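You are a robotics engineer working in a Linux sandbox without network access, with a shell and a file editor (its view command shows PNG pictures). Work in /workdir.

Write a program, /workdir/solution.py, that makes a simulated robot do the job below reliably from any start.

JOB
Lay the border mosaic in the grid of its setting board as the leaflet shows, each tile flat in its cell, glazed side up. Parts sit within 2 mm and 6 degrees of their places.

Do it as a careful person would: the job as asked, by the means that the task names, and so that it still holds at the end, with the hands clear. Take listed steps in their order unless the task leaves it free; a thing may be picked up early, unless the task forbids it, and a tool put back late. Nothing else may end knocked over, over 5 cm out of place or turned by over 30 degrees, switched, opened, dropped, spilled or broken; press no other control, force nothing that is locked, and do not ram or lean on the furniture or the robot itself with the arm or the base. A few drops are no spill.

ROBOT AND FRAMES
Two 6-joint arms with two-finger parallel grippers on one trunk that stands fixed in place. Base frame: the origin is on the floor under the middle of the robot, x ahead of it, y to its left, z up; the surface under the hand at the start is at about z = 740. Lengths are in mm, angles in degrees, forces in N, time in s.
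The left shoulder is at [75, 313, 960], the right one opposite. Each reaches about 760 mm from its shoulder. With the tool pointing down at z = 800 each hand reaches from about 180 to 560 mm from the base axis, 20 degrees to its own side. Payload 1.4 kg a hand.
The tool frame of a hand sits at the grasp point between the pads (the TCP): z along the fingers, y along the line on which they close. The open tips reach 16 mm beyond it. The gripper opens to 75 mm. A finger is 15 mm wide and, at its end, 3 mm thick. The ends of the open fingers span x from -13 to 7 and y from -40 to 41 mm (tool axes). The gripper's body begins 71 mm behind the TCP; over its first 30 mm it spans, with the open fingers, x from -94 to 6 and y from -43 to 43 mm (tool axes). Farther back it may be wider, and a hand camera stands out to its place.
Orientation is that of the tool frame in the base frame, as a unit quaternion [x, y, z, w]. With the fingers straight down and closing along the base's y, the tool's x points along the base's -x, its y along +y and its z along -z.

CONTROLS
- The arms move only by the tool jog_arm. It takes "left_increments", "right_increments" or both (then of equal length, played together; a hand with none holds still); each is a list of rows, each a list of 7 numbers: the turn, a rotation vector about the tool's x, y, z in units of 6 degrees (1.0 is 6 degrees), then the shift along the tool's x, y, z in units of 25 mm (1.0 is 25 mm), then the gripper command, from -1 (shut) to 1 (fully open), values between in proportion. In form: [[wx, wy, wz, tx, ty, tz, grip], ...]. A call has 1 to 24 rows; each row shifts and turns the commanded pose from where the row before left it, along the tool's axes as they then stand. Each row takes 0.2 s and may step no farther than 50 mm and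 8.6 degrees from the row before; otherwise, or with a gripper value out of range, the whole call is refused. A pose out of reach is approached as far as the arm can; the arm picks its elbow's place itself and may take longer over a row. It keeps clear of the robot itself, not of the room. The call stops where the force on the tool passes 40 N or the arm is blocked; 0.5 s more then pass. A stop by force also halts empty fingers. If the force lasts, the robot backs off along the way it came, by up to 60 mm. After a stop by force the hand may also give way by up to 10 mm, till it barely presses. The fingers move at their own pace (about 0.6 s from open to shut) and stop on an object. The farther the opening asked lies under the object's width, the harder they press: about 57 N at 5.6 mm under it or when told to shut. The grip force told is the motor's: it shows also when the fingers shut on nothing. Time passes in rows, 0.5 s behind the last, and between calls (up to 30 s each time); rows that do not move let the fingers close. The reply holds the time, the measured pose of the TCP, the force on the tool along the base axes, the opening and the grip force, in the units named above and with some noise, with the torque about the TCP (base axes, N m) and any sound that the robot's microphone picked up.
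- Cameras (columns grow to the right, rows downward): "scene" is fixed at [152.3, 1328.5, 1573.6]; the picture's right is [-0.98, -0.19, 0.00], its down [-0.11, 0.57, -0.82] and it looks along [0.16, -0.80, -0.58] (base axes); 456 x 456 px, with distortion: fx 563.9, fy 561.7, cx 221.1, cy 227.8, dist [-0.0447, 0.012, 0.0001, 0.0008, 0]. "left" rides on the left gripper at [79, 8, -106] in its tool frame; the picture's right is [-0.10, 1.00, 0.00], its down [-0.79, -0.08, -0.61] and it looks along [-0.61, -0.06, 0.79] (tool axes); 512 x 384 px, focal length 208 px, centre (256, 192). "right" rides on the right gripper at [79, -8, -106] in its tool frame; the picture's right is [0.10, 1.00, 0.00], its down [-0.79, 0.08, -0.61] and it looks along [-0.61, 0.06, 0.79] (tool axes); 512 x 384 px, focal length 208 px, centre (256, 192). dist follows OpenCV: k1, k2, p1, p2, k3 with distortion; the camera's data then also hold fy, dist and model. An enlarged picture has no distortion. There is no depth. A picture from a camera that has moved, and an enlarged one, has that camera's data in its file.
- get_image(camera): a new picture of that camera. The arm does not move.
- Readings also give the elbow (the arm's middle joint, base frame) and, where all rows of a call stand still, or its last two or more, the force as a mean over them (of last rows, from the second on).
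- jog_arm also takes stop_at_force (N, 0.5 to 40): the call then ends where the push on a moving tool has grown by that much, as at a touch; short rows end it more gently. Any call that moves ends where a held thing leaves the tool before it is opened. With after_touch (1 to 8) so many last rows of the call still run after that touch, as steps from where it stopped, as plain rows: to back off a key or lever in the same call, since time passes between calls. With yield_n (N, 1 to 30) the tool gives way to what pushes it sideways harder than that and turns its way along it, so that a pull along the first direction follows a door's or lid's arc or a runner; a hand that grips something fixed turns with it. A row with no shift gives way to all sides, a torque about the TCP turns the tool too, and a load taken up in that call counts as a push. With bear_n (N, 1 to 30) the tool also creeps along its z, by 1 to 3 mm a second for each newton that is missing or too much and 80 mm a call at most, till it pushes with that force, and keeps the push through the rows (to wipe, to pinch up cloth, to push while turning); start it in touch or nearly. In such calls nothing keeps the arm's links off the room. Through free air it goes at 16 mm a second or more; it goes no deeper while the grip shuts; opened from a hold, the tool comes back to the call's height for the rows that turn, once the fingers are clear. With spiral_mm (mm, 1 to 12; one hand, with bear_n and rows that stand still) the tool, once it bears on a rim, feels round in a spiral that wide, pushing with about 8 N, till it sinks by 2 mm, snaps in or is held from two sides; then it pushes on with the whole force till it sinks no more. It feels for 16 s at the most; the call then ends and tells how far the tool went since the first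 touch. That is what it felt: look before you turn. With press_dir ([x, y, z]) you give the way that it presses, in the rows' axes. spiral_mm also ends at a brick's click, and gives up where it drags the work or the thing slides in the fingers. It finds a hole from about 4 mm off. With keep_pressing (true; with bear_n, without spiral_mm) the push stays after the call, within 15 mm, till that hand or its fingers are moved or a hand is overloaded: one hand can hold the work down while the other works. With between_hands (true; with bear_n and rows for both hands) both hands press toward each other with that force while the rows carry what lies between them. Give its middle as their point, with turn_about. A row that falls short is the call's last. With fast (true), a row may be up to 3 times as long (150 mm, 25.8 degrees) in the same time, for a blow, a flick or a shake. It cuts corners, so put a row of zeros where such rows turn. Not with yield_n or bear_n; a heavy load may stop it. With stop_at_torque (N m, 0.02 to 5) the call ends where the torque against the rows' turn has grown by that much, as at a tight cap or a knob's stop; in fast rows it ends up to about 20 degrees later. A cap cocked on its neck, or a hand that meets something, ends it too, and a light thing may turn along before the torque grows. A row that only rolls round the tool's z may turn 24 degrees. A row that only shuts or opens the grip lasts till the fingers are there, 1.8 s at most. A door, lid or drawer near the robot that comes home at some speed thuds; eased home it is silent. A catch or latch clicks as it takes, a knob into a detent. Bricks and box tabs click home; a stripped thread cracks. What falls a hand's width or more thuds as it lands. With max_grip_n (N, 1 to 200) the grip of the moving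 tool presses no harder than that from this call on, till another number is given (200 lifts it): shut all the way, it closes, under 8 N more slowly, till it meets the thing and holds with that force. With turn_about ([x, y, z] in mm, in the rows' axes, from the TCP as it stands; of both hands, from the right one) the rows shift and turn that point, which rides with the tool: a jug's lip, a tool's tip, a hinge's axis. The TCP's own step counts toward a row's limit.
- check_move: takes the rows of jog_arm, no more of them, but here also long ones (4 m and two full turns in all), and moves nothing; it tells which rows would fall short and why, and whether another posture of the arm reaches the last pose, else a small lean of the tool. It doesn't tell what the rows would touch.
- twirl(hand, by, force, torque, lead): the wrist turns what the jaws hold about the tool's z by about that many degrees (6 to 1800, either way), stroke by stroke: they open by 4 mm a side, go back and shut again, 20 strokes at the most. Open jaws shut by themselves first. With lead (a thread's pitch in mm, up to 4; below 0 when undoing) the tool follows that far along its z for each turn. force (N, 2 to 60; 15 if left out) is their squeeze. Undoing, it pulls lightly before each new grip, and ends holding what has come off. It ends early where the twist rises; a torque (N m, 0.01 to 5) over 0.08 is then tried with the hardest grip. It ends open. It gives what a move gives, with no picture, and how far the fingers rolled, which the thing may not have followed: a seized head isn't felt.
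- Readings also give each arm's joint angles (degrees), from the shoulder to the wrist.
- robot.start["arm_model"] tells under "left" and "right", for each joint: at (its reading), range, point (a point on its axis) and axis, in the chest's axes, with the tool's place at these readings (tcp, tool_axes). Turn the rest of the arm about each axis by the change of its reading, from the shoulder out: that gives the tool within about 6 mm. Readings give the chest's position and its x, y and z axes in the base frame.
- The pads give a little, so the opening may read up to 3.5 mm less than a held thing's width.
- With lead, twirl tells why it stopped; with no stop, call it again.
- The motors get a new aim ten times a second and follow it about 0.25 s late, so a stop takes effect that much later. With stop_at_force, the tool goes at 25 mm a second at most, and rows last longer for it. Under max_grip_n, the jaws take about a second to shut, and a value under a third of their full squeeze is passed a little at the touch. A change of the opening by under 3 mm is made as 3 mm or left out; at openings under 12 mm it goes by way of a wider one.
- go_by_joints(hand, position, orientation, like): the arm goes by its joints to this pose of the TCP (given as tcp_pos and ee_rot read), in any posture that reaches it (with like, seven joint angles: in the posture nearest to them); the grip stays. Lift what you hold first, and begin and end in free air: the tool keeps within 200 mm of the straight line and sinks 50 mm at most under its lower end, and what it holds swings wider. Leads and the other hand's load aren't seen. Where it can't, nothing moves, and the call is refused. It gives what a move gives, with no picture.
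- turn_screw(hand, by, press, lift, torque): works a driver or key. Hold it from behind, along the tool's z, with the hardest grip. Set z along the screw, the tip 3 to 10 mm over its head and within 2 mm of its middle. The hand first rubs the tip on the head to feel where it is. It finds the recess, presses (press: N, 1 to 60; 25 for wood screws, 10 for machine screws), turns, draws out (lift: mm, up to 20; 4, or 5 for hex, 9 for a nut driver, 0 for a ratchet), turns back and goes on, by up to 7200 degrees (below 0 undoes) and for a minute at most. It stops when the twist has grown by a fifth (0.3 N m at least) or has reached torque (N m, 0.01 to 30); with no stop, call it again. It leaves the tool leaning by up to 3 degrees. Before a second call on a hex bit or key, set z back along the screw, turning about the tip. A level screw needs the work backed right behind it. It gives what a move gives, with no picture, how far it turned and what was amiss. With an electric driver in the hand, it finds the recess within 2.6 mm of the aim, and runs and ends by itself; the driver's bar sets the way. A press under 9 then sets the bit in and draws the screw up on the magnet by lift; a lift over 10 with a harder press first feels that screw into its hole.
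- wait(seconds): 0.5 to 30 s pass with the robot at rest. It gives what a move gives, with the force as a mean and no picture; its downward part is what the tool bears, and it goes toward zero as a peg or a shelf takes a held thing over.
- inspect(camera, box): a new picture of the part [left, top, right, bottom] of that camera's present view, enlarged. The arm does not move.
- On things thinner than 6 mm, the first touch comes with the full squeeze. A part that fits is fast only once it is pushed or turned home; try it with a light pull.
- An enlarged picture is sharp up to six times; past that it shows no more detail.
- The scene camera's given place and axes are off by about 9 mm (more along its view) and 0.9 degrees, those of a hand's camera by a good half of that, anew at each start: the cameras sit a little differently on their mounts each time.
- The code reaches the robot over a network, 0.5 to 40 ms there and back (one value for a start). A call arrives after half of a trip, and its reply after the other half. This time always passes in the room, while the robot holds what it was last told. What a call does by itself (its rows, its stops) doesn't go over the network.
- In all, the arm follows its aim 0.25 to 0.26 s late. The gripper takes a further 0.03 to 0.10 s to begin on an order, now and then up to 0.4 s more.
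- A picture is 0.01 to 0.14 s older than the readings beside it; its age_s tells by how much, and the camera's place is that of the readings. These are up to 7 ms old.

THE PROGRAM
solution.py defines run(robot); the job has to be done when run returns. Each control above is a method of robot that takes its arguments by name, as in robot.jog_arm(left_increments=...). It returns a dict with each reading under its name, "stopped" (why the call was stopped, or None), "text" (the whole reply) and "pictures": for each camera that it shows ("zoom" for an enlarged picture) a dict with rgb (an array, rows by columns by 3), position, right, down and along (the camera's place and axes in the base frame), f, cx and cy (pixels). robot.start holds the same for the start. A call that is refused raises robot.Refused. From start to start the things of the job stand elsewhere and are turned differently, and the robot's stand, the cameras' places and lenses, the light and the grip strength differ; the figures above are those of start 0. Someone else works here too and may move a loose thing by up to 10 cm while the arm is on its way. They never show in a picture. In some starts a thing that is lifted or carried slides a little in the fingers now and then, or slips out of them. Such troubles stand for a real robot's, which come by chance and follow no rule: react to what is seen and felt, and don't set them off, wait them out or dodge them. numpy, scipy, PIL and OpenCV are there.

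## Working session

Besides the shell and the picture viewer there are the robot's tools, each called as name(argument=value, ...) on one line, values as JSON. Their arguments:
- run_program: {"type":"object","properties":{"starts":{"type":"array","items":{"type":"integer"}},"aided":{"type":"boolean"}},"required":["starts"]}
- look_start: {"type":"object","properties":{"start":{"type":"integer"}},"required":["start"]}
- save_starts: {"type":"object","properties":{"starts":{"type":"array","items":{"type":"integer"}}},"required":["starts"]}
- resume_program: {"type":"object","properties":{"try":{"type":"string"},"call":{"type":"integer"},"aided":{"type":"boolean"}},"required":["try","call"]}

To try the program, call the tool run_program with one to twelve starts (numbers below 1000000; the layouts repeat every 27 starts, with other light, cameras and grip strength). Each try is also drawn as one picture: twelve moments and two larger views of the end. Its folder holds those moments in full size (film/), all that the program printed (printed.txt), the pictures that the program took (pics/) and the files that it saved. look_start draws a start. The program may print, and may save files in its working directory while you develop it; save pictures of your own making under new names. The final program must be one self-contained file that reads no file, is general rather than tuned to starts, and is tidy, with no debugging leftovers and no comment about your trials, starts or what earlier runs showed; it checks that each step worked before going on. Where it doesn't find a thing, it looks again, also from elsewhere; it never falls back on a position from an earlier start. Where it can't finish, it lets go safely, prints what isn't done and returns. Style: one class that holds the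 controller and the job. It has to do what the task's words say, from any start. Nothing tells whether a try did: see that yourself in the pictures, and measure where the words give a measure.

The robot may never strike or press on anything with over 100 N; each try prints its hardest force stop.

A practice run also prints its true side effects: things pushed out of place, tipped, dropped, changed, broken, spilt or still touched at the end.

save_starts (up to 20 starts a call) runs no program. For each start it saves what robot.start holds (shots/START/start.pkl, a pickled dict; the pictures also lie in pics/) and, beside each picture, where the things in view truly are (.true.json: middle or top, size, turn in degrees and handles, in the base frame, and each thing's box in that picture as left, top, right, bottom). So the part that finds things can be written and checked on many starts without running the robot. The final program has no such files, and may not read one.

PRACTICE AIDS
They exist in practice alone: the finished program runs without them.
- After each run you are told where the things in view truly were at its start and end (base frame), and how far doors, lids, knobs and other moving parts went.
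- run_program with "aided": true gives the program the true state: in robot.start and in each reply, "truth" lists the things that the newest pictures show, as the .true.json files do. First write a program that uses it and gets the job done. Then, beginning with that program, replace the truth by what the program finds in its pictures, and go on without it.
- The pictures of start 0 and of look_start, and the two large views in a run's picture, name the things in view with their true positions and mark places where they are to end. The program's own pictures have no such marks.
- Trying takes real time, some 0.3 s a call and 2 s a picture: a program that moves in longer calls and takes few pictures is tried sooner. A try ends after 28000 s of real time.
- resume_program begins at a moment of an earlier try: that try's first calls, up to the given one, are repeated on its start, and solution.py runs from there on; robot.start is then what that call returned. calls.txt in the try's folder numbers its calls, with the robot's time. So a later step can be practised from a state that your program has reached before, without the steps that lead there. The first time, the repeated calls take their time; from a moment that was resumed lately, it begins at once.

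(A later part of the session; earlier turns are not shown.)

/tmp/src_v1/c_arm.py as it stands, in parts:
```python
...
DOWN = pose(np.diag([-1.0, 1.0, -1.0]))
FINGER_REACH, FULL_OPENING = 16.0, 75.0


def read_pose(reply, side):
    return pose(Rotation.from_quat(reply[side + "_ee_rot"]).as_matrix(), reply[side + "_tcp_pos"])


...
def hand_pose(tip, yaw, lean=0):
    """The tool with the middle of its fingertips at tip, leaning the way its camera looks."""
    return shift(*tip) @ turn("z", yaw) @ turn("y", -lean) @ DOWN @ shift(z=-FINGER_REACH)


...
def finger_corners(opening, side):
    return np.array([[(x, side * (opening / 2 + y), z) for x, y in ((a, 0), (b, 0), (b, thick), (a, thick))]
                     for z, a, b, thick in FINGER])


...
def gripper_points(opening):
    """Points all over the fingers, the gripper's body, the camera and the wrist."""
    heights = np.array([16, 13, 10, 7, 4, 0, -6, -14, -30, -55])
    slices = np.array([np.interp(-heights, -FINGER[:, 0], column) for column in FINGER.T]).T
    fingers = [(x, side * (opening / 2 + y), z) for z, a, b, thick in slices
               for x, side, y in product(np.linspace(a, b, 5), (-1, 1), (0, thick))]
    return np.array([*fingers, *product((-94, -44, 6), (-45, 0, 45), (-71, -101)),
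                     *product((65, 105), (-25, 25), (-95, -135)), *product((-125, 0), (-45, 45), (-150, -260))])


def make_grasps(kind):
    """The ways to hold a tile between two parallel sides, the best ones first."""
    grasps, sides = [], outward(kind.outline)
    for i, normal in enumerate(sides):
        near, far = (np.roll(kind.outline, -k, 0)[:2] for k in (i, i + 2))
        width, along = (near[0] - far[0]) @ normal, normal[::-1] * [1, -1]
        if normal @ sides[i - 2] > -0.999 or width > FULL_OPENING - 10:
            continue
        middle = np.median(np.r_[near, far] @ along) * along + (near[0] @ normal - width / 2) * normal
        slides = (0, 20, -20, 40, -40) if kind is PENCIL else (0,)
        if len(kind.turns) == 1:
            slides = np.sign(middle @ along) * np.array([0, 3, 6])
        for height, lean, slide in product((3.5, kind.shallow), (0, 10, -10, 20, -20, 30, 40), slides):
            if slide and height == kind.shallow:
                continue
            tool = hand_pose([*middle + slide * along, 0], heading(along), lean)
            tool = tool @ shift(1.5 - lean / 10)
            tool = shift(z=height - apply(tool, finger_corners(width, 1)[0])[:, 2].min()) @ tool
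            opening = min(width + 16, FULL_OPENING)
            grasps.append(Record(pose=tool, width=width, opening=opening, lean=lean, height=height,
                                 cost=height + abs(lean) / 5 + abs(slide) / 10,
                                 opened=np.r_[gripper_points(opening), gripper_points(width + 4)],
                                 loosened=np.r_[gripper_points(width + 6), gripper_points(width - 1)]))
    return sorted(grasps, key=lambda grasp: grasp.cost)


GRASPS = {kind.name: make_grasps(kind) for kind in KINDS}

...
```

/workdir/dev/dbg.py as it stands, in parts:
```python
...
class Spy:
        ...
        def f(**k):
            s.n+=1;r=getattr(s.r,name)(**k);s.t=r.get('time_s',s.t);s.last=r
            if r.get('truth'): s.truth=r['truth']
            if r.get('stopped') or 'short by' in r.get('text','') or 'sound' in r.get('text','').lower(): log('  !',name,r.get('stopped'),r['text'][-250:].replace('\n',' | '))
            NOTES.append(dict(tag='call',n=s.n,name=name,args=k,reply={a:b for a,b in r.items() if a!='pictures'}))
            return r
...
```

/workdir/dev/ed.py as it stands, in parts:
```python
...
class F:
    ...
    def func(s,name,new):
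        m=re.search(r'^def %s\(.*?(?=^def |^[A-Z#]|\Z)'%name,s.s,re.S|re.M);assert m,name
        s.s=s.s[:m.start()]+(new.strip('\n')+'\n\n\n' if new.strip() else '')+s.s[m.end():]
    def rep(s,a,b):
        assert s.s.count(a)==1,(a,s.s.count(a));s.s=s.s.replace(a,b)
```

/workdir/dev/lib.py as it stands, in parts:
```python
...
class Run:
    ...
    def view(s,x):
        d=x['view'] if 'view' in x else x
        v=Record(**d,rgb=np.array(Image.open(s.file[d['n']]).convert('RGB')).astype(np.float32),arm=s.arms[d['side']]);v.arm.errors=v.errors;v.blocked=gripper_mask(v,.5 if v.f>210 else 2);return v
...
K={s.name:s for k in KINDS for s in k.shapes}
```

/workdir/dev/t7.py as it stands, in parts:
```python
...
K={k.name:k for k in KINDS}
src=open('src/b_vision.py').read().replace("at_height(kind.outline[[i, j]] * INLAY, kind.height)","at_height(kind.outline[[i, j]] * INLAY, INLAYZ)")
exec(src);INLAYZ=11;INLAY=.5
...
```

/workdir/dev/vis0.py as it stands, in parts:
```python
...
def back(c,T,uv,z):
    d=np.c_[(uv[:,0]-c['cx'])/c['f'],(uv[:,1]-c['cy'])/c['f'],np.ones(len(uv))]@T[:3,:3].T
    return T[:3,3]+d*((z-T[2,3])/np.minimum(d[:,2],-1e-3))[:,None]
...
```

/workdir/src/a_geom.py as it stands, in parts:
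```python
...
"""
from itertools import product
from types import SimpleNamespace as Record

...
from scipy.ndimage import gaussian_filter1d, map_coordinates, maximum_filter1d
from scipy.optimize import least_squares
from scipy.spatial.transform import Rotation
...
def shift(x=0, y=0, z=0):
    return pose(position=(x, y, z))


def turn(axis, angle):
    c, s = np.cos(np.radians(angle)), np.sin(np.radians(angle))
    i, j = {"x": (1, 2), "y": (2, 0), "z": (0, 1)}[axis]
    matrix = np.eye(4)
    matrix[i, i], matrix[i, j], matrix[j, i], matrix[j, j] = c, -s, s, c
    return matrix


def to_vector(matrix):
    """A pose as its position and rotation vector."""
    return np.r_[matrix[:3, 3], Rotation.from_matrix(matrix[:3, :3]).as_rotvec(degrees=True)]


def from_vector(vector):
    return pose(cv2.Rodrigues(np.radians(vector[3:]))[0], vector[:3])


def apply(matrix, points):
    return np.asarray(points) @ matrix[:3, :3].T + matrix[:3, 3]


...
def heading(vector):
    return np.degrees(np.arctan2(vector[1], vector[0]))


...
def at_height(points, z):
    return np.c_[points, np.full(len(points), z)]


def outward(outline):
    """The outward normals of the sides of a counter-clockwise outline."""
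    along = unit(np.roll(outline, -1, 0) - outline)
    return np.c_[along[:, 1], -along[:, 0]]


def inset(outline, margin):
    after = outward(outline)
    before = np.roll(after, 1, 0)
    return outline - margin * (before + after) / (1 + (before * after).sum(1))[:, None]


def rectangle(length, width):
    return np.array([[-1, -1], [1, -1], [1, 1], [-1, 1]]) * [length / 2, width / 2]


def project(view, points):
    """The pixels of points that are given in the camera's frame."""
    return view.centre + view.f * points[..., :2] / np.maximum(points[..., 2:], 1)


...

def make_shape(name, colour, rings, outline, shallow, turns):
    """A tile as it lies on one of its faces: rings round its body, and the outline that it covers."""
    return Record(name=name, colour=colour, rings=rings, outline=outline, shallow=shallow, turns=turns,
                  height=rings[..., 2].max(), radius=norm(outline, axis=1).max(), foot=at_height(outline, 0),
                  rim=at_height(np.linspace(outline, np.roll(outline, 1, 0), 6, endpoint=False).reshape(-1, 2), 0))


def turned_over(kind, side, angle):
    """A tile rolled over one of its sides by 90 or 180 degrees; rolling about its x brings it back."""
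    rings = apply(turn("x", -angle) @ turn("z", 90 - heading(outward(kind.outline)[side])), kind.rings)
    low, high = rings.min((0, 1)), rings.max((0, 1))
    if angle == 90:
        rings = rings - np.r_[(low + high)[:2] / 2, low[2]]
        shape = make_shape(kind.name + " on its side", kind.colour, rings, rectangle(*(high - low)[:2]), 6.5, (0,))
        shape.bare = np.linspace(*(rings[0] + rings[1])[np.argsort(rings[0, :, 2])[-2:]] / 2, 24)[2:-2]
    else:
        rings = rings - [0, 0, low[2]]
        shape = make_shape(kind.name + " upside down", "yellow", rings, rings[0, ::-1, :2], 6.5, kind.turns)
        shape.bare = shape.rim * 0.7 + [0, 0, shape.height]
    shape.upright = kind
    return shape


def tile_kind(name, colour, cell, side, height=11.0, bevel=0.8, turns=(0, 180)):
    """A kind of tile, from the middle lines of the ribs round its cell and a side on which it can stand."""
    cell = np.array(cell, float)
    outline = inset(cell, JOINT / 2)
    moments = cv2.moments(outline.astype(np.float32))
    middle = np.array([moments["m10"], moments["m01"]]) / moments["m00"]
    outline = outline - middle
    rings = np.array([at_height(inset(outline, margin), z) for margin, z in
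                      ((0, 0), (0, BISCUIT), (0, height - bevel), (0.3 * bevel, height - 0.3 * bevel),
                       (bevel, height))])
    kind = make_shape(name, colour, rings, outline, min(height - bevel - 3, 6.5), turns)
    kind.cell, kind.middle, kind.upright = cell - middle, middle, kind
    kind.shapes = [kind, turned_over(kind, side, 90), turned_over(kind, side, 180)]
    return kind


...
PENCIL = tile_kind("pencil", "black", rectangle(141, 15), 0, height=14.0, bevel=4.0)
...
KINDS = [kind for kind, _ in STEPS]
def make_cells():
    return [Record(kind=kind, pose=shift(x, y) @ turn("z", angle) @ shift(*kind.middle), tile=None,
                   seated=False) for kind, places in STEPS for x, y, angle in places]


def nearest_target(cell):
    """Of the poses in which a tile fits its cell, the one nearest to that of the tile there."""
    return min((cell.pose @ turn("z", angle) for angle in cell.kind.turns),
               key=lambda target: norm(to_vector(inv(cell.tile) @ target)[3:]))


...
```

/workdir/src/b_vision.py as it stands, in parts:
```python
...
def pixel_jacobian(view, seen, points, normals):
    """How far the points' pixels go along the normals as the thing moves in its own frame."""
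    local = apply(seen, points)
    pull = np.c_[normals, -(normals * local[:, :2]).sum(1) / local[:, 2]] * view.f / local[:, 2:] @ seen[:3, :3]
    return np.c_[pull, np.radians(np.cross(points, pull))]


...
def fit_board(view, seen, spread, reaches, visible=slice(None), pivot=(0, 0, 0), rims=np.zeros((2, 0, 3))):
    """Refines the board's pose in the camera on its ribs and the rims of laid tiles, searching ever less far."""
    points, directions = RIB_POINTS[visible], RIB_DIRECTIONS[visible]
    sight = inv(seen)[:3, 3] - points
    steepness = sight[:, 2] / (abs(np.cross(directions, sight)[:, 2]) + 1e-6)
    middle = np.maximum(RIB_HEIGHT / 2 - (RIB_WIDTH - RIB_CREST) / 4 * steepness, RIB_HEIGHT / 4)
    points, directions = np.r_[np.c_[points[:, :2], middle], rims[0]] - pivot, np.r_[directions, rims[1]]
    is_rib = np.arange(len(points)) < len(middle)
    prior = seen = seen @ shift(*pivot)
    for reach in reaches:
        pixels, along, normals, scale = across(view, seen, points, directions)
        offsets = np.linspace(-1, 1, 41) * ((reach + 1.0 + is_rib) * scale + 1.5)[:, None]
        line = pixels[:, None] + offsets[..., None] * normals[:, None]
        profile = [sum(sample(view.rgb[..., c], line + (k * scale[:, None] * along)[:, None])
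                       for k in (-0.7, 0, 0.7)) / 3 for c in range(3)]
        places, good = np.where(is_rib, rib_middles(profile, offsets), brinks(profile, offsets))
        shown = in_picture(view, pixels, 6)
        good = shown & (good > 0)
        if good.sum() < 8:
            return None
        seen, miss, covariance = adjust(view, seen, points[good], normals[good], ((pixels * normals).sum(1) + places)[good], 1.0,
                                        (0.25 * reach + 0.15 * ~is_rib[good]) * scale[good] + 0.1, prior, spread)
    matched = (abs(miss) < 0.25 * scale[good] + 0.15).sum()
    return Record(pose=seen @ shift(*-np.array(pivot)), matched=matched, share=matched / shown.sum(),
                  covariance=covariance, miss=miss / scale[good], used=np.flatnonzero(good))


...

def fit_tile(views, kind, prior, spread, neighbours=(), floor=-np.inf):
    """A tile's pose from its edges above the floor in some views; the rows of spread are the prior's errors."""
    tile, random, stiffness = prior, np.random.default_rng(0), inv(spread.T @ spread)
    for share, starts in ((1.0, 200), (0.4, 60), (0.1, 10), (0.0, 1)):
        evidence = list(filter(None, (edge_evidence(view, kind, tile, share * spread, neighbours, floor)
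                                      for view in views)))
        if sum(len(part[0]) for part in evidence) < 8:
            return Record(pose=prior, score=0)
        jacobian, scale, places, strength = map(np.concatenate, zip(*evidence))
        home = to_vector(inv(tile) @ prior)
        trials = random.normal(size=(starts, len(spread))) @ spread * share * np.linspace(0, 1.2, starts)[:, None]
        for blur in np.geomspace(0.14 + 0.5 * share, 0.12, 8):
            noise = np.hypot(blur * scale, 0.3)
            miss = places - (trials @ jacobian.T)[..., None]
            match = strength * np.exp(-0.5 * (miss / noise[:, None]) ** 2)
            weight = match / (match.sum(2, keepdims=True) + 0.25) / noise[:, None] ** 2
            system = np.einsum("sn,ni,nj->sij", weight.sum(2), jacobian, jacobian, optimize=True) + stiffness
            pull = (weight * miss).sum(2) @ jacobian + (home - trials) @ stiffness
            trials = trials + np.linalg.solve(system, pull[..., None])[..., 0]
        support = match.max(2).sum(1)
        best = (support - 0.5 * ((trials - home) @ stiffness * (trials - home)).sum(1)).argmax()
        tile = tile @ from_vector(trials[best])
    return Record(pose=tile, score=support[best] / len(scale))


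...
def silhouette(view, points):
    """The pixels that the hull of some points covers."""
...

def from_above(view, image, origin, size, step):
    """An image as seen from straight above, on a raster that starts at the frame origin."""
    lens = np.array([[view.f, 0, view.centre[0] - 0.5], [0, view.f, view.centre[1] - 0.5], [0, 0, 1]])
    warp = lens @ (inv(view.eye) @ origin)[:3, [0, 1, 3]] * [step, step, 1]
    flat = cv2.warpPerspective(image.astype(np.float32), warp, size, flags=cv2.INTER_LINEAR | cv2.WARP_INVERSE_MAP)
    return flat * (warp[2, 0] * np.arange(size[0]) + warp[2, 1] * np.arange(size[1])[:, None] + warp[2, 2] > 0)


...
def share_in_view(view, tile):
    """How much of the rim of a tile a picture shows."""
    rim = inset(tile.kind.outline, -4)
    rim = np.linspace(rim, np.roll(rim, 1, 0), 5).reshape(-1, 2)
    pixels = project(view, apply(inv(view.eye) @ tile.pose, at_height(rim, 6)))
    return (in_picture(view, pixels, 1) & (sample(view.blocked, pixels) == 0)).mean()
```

```bash
cd /workdir && cat > /tmp/e1.py <<'EOF'
exec(open('dev/ed.py').read())
with F('src/a_geom.py') as f:
    f.rep("from itertools import product\n","from contextlib import suppress\nfrom itertools import groupby, product\n")
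    f.rep("from scipy.optimize import least_squares","from scipy.optimize import least_squares, linprog")
    f.func("make_shape",'''
def make_shape(name, colour, rings, outline, turns):
    """A tile as it lies on one of its faces: rings round its body, and the outline that it covers."""
    return Record(name=name, colour=colour, rings=rings, outline=outline, turns=turns, stripe=None,
                  height=rings[..., 2].max(), radius=norm(outline, axis=1).max(), foot=at_height(outline, 0),
                  rim=at_height(round_about(outline, 6), 0))
''')
    f.func("turned_over",'''
def turned_over(kind, side, angle):
    """A tile rolled over one of its sides by 90 or 180 degrees; from the pose tipped it falls a quarter turn back."""
    rings = apply(turn("x", -angle) @ turn("z", 90 - heading(outward(kind.outline)[side])), kind.rings)
    low, high = rings.min((0, 1)), rings.max((0, 1))
    if angle == 90:
        rings = rings - np.r_[(low + high)[:2] / 2, low[2]]
        shape = make_shape(kind.name + " on its side", kind.colour, rings, rectangle(*(high - low)[:2]), (0,))
        shape.stripe = np.linspace(*(rings[0] + rings[1])[np.argsort(rings[0, :, 2])[-2:]] / 2, 24)[2:-2]
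    else:
        rings = rings - [0, 0, low[2]]
        shape = make_shape(kind.name + " upside down", "yellow", rings, rings[0, ::-1, :2], kind.turns)
    roll = turn("x", heading([shape.height / 2, -shape.outline[:, 1].min()]) + 11)
    shape.upright, shape.tipped = kind, shift(z=-apply(roll, rings)[..., 2].min()) @ roll
    return shape
''')
    f.rep("kind = make_shape(name, colour, rings, outline, min(height - bevel - 3, 6.5), turns)","kind = make_shape(name, colour, rings, outline, turns)")
    f.rep('''def rectangle(length''','''def round_about(outline, count):
    """So many points on each side of an outline."""
    return np.linspace(outline, np.roll(outline, 1, 0), count, endpoint=False).reshape(-1, 2)


def prism(outline, bottom, top):
    return np.r_[at_height(outline, bottom), at_height(outline, top)]


def rectangle(length''')
    f.rep('''tile=None,
                   seated=False)''','''tile=None,
                   seated=False, rubs=0)''')
    f.rep('''def nearest_target(cell):
    """Of the poses in which a tile fits its cell, the one nearest to that of the tile there."""
    return min((cell.pose @ turn("z", angle) for angle in cell.kind.turns),
               key=lambda target: norm(to_vector(inv(cell.tile) @ target)[3:]))
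''','''def nearest_turn(kind, place, tile):
    """Of the poses in which a tile covers the same place, the one nearest to the pose tile."""
    return min((place @ turn("z", angle) for angle in kind.turns),
               key=lambda option: norm(to_vector(inv(tile) @ option)[3:]))
''')
with F('src/b_vision.py') as f:
    f.rep('''        seen, miss, covariance = adjust(view, seen, points[good], normals[good], ((pixels * normals).sum(1) + places)[good], 1.0,
                                        (0.25 * reach + 0.15 * ~is_rib[good]) * scale[good] + 0.1, prior, spread)
''','''        targets, noise = (pixels * normals).sum(1) + places, (0.25 * reach + 0.15 * ~is_rib) * scale + 0.1
        seen, miss = adjust(view, seen, points[good], normals[good], targets[good], noise[good], prior, spread)
''')
    f.rep('''share=matched / shown.sum(),
                  covariance=covariance, miss=miss / scale[good], used=np.flatnonzero(good))''','''share=matched / shown.sum())''')
    f.func("adjust",'''
def adjust(view, seen, points, normals, targets, noise, prior, spread):
    """Moves a thing's pose in the camera till its points lie on the lines found; also gives the misses in pixels."""
    stiffness = np.diag(1 / np.square(spread))
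    for _ in range(4):
        miss = targets - (project(view, apply(seen, points)) * normals).sum(1)
        jacobian = pixel_jacobian(view, seen, points, normals)
        weight = 1 / noise ** 2 / (1 + (miss / noise) ** 2) ** 2
        pull = jacobian.T @ (miss * weight) + stiffness @ to_vector(inv(seen) @ prior)
        seen = seen @ from_vector(np.linalg.solve(jacobian.T @ (jacobian * weight[:, None]) + stiffness, pull))
    return seen, miss
''')
    f.rep('''    rim = inset(tile.kind.outline, -4)
    rim = np.linspace(rim, np.roll(rim, 1, 0), 5).reshape(-1, 2)
    pixels = project(view, apply(inv(view.eye) @ tile.pose, at_height(rim, 6)))
''','''    rim = at_height(round_about(inset(tile.kind.outline, -4), 4), 6)
    pixels = project(view, apply(inv(view.eye) @ tile.pose, rim))
''')
    f.rep('''def fit_tile(views''','''def errors_in_view(view, tile, aside, depth, tilt):
    """How a tile's pose may be off when it stems from matching its outline in this view."""
    ray = apply(inv(tile), view.eye[:3, 3])
    return np.r_[np.diag([aside, aside, 0.3, tilt, tilt, 2.5]), [[*(depth * ray / ray[2]), 0, 0, 0]]]


def fit_tile(views''')
    f.rep('''def from_above(''','''def cover(view, kind, tile, margin):
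    """The pixels that a tile with a margin covers."""
    return silhouette(view, apply(tile, prism(inset(kind.outline, -margin), 0, kind.height)))


def from_above(''')
with F('src/c_arm.py') as f:
    f.rep('''FINGER_REACH, FULL_OPENING = 16.0, 75.0
''','''FINGER_REACH, FULL_OPENING = 16.0, 75.0

# The plate under the shoulders, which overhangs the table.
TRUNK_FROM, TRUNK_TO = np.array([0, -430, 805]), np.array([165, 430, 862])
TRUNK_POINTS = np.array(list(product(*(np.linspace(*span) for span in zip(TRUNK_FROM, TRUNK_TO, (9, 44, 2))))))
''')
    f.rep('''"""Points all over the fingers, the gripper's body, the camera and the wrist."""''','''"""Points all over the fingers, the gripper's body, the wrist, the camera and its line of sight."""''')
    f.rep('''    return np.array([*fingers, *product((-94, -44, 6), (-45, 0, 45), (-71, -101)),
                     *product((65, 105), (-25, 25), (-95, -135)), *product((-125, 0), (-45, 45), (-150, -260))])
''','''    return np.array([*fingers, *product((-94, -44, 6), (-45, 0, 45), (-71, -101)),
                     *product((-125, 0), (-45, 45), (-150, -260)), *product((65, 105), (-25, 25), (-95, -135)),
                     *np.linspace((66, 0, -86), (26, 0, -25), 4)])
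''')
    f.func("make_grasps",'''
def make_grasps(kind):
    """The ways to hold a tile between two parallel sides, the best ones first."""
    grasps = []
    for i, normal in enumerate(outward(kind.outline)):
        near, far = (np.roll(kind.outline, -k, 0)[:2] for k in (i, i + 2))
        depths, along = kind.rings[..., :2] @ normal, normal[::-1] * [1, -1]
        width = np.ptp(depths)
        if min((abs(depths - end) < 0.1).sum() for end in (depths.min(), depths.max())) < 4 or width > 65:
            continue
        middle = np.median(np.r_[near, far] @ along) * along + (depths.max() - width / 2) * normal
        slides = (0, 20, -20, 40, -40) if kind.upright is PENCIL else (0,)
        if abs(middle @ along) > 1:
            slides = np.sign(middle @ along) * np.array([0, 3, 6])
        opening = min(width + 16, FULL_OPENING)
        hand = dict(width=width, opening=opening, opened=np.r_[gripper_points(opening), gripper_points(width + 4)],
                    loosened=np.r_[gripper_points(width + 6), gripper_points(width - 1)])
        heights = (3.5, 6.5 if kind is kind.upright else kind.height - 5.5)
        for height, lean, slide in product(heights, (0, 10, -10, 20, -20, 30, -30, 40, -40), slides):
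            if slide and height > 4 and kind.upright is not PENCIL:
                continue
            tool = hand_pose([*middle + slide * along, 0], heading(along), lean) @ shift(1.5 - lean / 10)
            tool = shift(z=height - apply(tool, finger_corners(width, 1)[0])[:, 2].min()) @ tool
            cost = height + abs(lean) / 5 + abs(slide) / 10
            grasps.append(Record(pose=tool, lean=lean, height=height, cost=cost, **hand))
    return sorted(grasps, key=lambda grasp: grasp.cost)
''')
    f.rep("GRASPS = {kind.name: make_grasps(kind) for kind in KINDS}","GRASPS = {shape.name: make_grasps(shape) for kind in KINDS for shape in kind.shapes}")
EOF
python3 /tmp/e1.py && cat > /tmp/t.py <<'EOF'
t=__import__('time').time()
exec(open('dev/lib.py').read())
print(time.time()-t)
for n,s in K.items():
    g=GRASPS[n];print(n,len(g),sorted({round(x.width,1) for x in g}),sorted({round(x.height,1) for x in g}),round(s.height,1),s.outline.min(0),s.outline.max(0),to_vector(s.tipped) if s is not s.upright else '')
EOF
python3 /tmp/t.py
```

```text
0.9061899185180664
lozenge 72 [np.float64(36.0)] [3.5, 6.5] 11.0 [-22.15 -30.92] [22.15 30.92] 
lozenge on its side 36 [np.float64(11.0)] [3.5, np.float64(30.5)] 36.0 [-25.14  -5.5 ] [25.14  5.5 ] [ 0.    0.    2.58 27.98  0.    0.  ]
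lozenge upside down 72 [np.float64(36.0)] [3.5, np.float64(5.5)] 11.0 [-25.14 -18.01] [25.14 18.01] [ 0.    0.   17.83 84.02  0.    0.  ]
white corner 72 [np.float64(30.5)] [3.5, 6.5] 11.0 [-21.37 -12.8 ] [12.21 17.7 ] 
white corner on its side 72 [np.float64(11.0), np.float64(30.5)] [3.5, np.float64(28.1)] 33.6 [-15.25  -5.5 ] [15.25  5.5 ] [ 0.    0.    2.68 29.14  0.    0.  ]
white corner upside down 72 [np.float64(30.5)] [3.5, np.float64(5.5)] 11.0 [-17.7  -12.21] [12.8  21.37] [ 0.    0.   11.7  76.74  0.    0.  ]
yellow corner 72 [np.float64(30.5)] [3.5, 6.5] 11.0 [-21.37 -17.7 ] [12.21 12.8 ] 
yellow corner on its side 72 [np.float64(11.0), np.float64(30.5)] [3.5, np.float64(28.1)] 33.6 [-15.25  -5.5 ] [15.25  5.5 ] [ 0.    0.    2.68 29.14  0.    0.  ]
yellow corner upside down 72 [np.float64(30.5)] [3.5, np.float64(5.5)] 11.0 [-12.8  -12.21] [17.7  21.37] [ 0.    0.   11.7  76.74  0.    0.  ]
wide bar 72 [np.float64(24.0), np.float64(64.0)] [3.5, 6.5] 11.0 [-12. -32.] [12. 32.] 
wide bar on its side 72 [np.float64(11.0), np.float64(64.0)] [3.5, np.float64(18.5)] 24.0 [-32.   -5.5] [32.   5.5] [ 0.    0.    3.2  35.62  0.    0.  ]
wide bar upside down 72 [np.float64(24.0), np.float64(64.0)] [3.5, np.float64(5.5)] 11.0 [-32. -12.] [32. 12.] [ 0.    0.   11.47 76.38  0.    0.  ]
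narrow bar 72 [np.float64(16.0), np.float64(64.0)] [3.5, 6.5] 11.0 [ -8. -32.] [ 8. 32.] 
narrow bar on its side 72 [np.float64(11.0), np.float64(64.0)] [3.5, np.float64(10.5)] 16.0 [-32.   -5.5] [32.   5.5] [ 0.    0.    3.92 45.51  0.    0.  ]
narrow bar upside down 72 [np.float64(16.0), np.float64(64.0)] [3.5, np.float64(5.5)] 11.0 [-32.  -8.] [32.  8.] [ 0.    0.    7.02 66.49  0.    0.  ]
pencil 180 [np.float64(12.0)] [3.5, 6.5] 14.0 [-69.  -6.] [69.  6.] 
pencil on its side 180 [np.float64(14.0)] [3.5, np.float64(6.5)] 12.0 [-69.  -7.] [69.  7.] [ 0.    0.    6.09 60.4   0.    0.  ]
pencil upside down 180 [np.float64(12.0)] [3.5, np.float64(8.5)] 14.0 [-69.  -6.] [69.  6.] [ 0.    0.    3.02 51.6   0.    0.  ]
```

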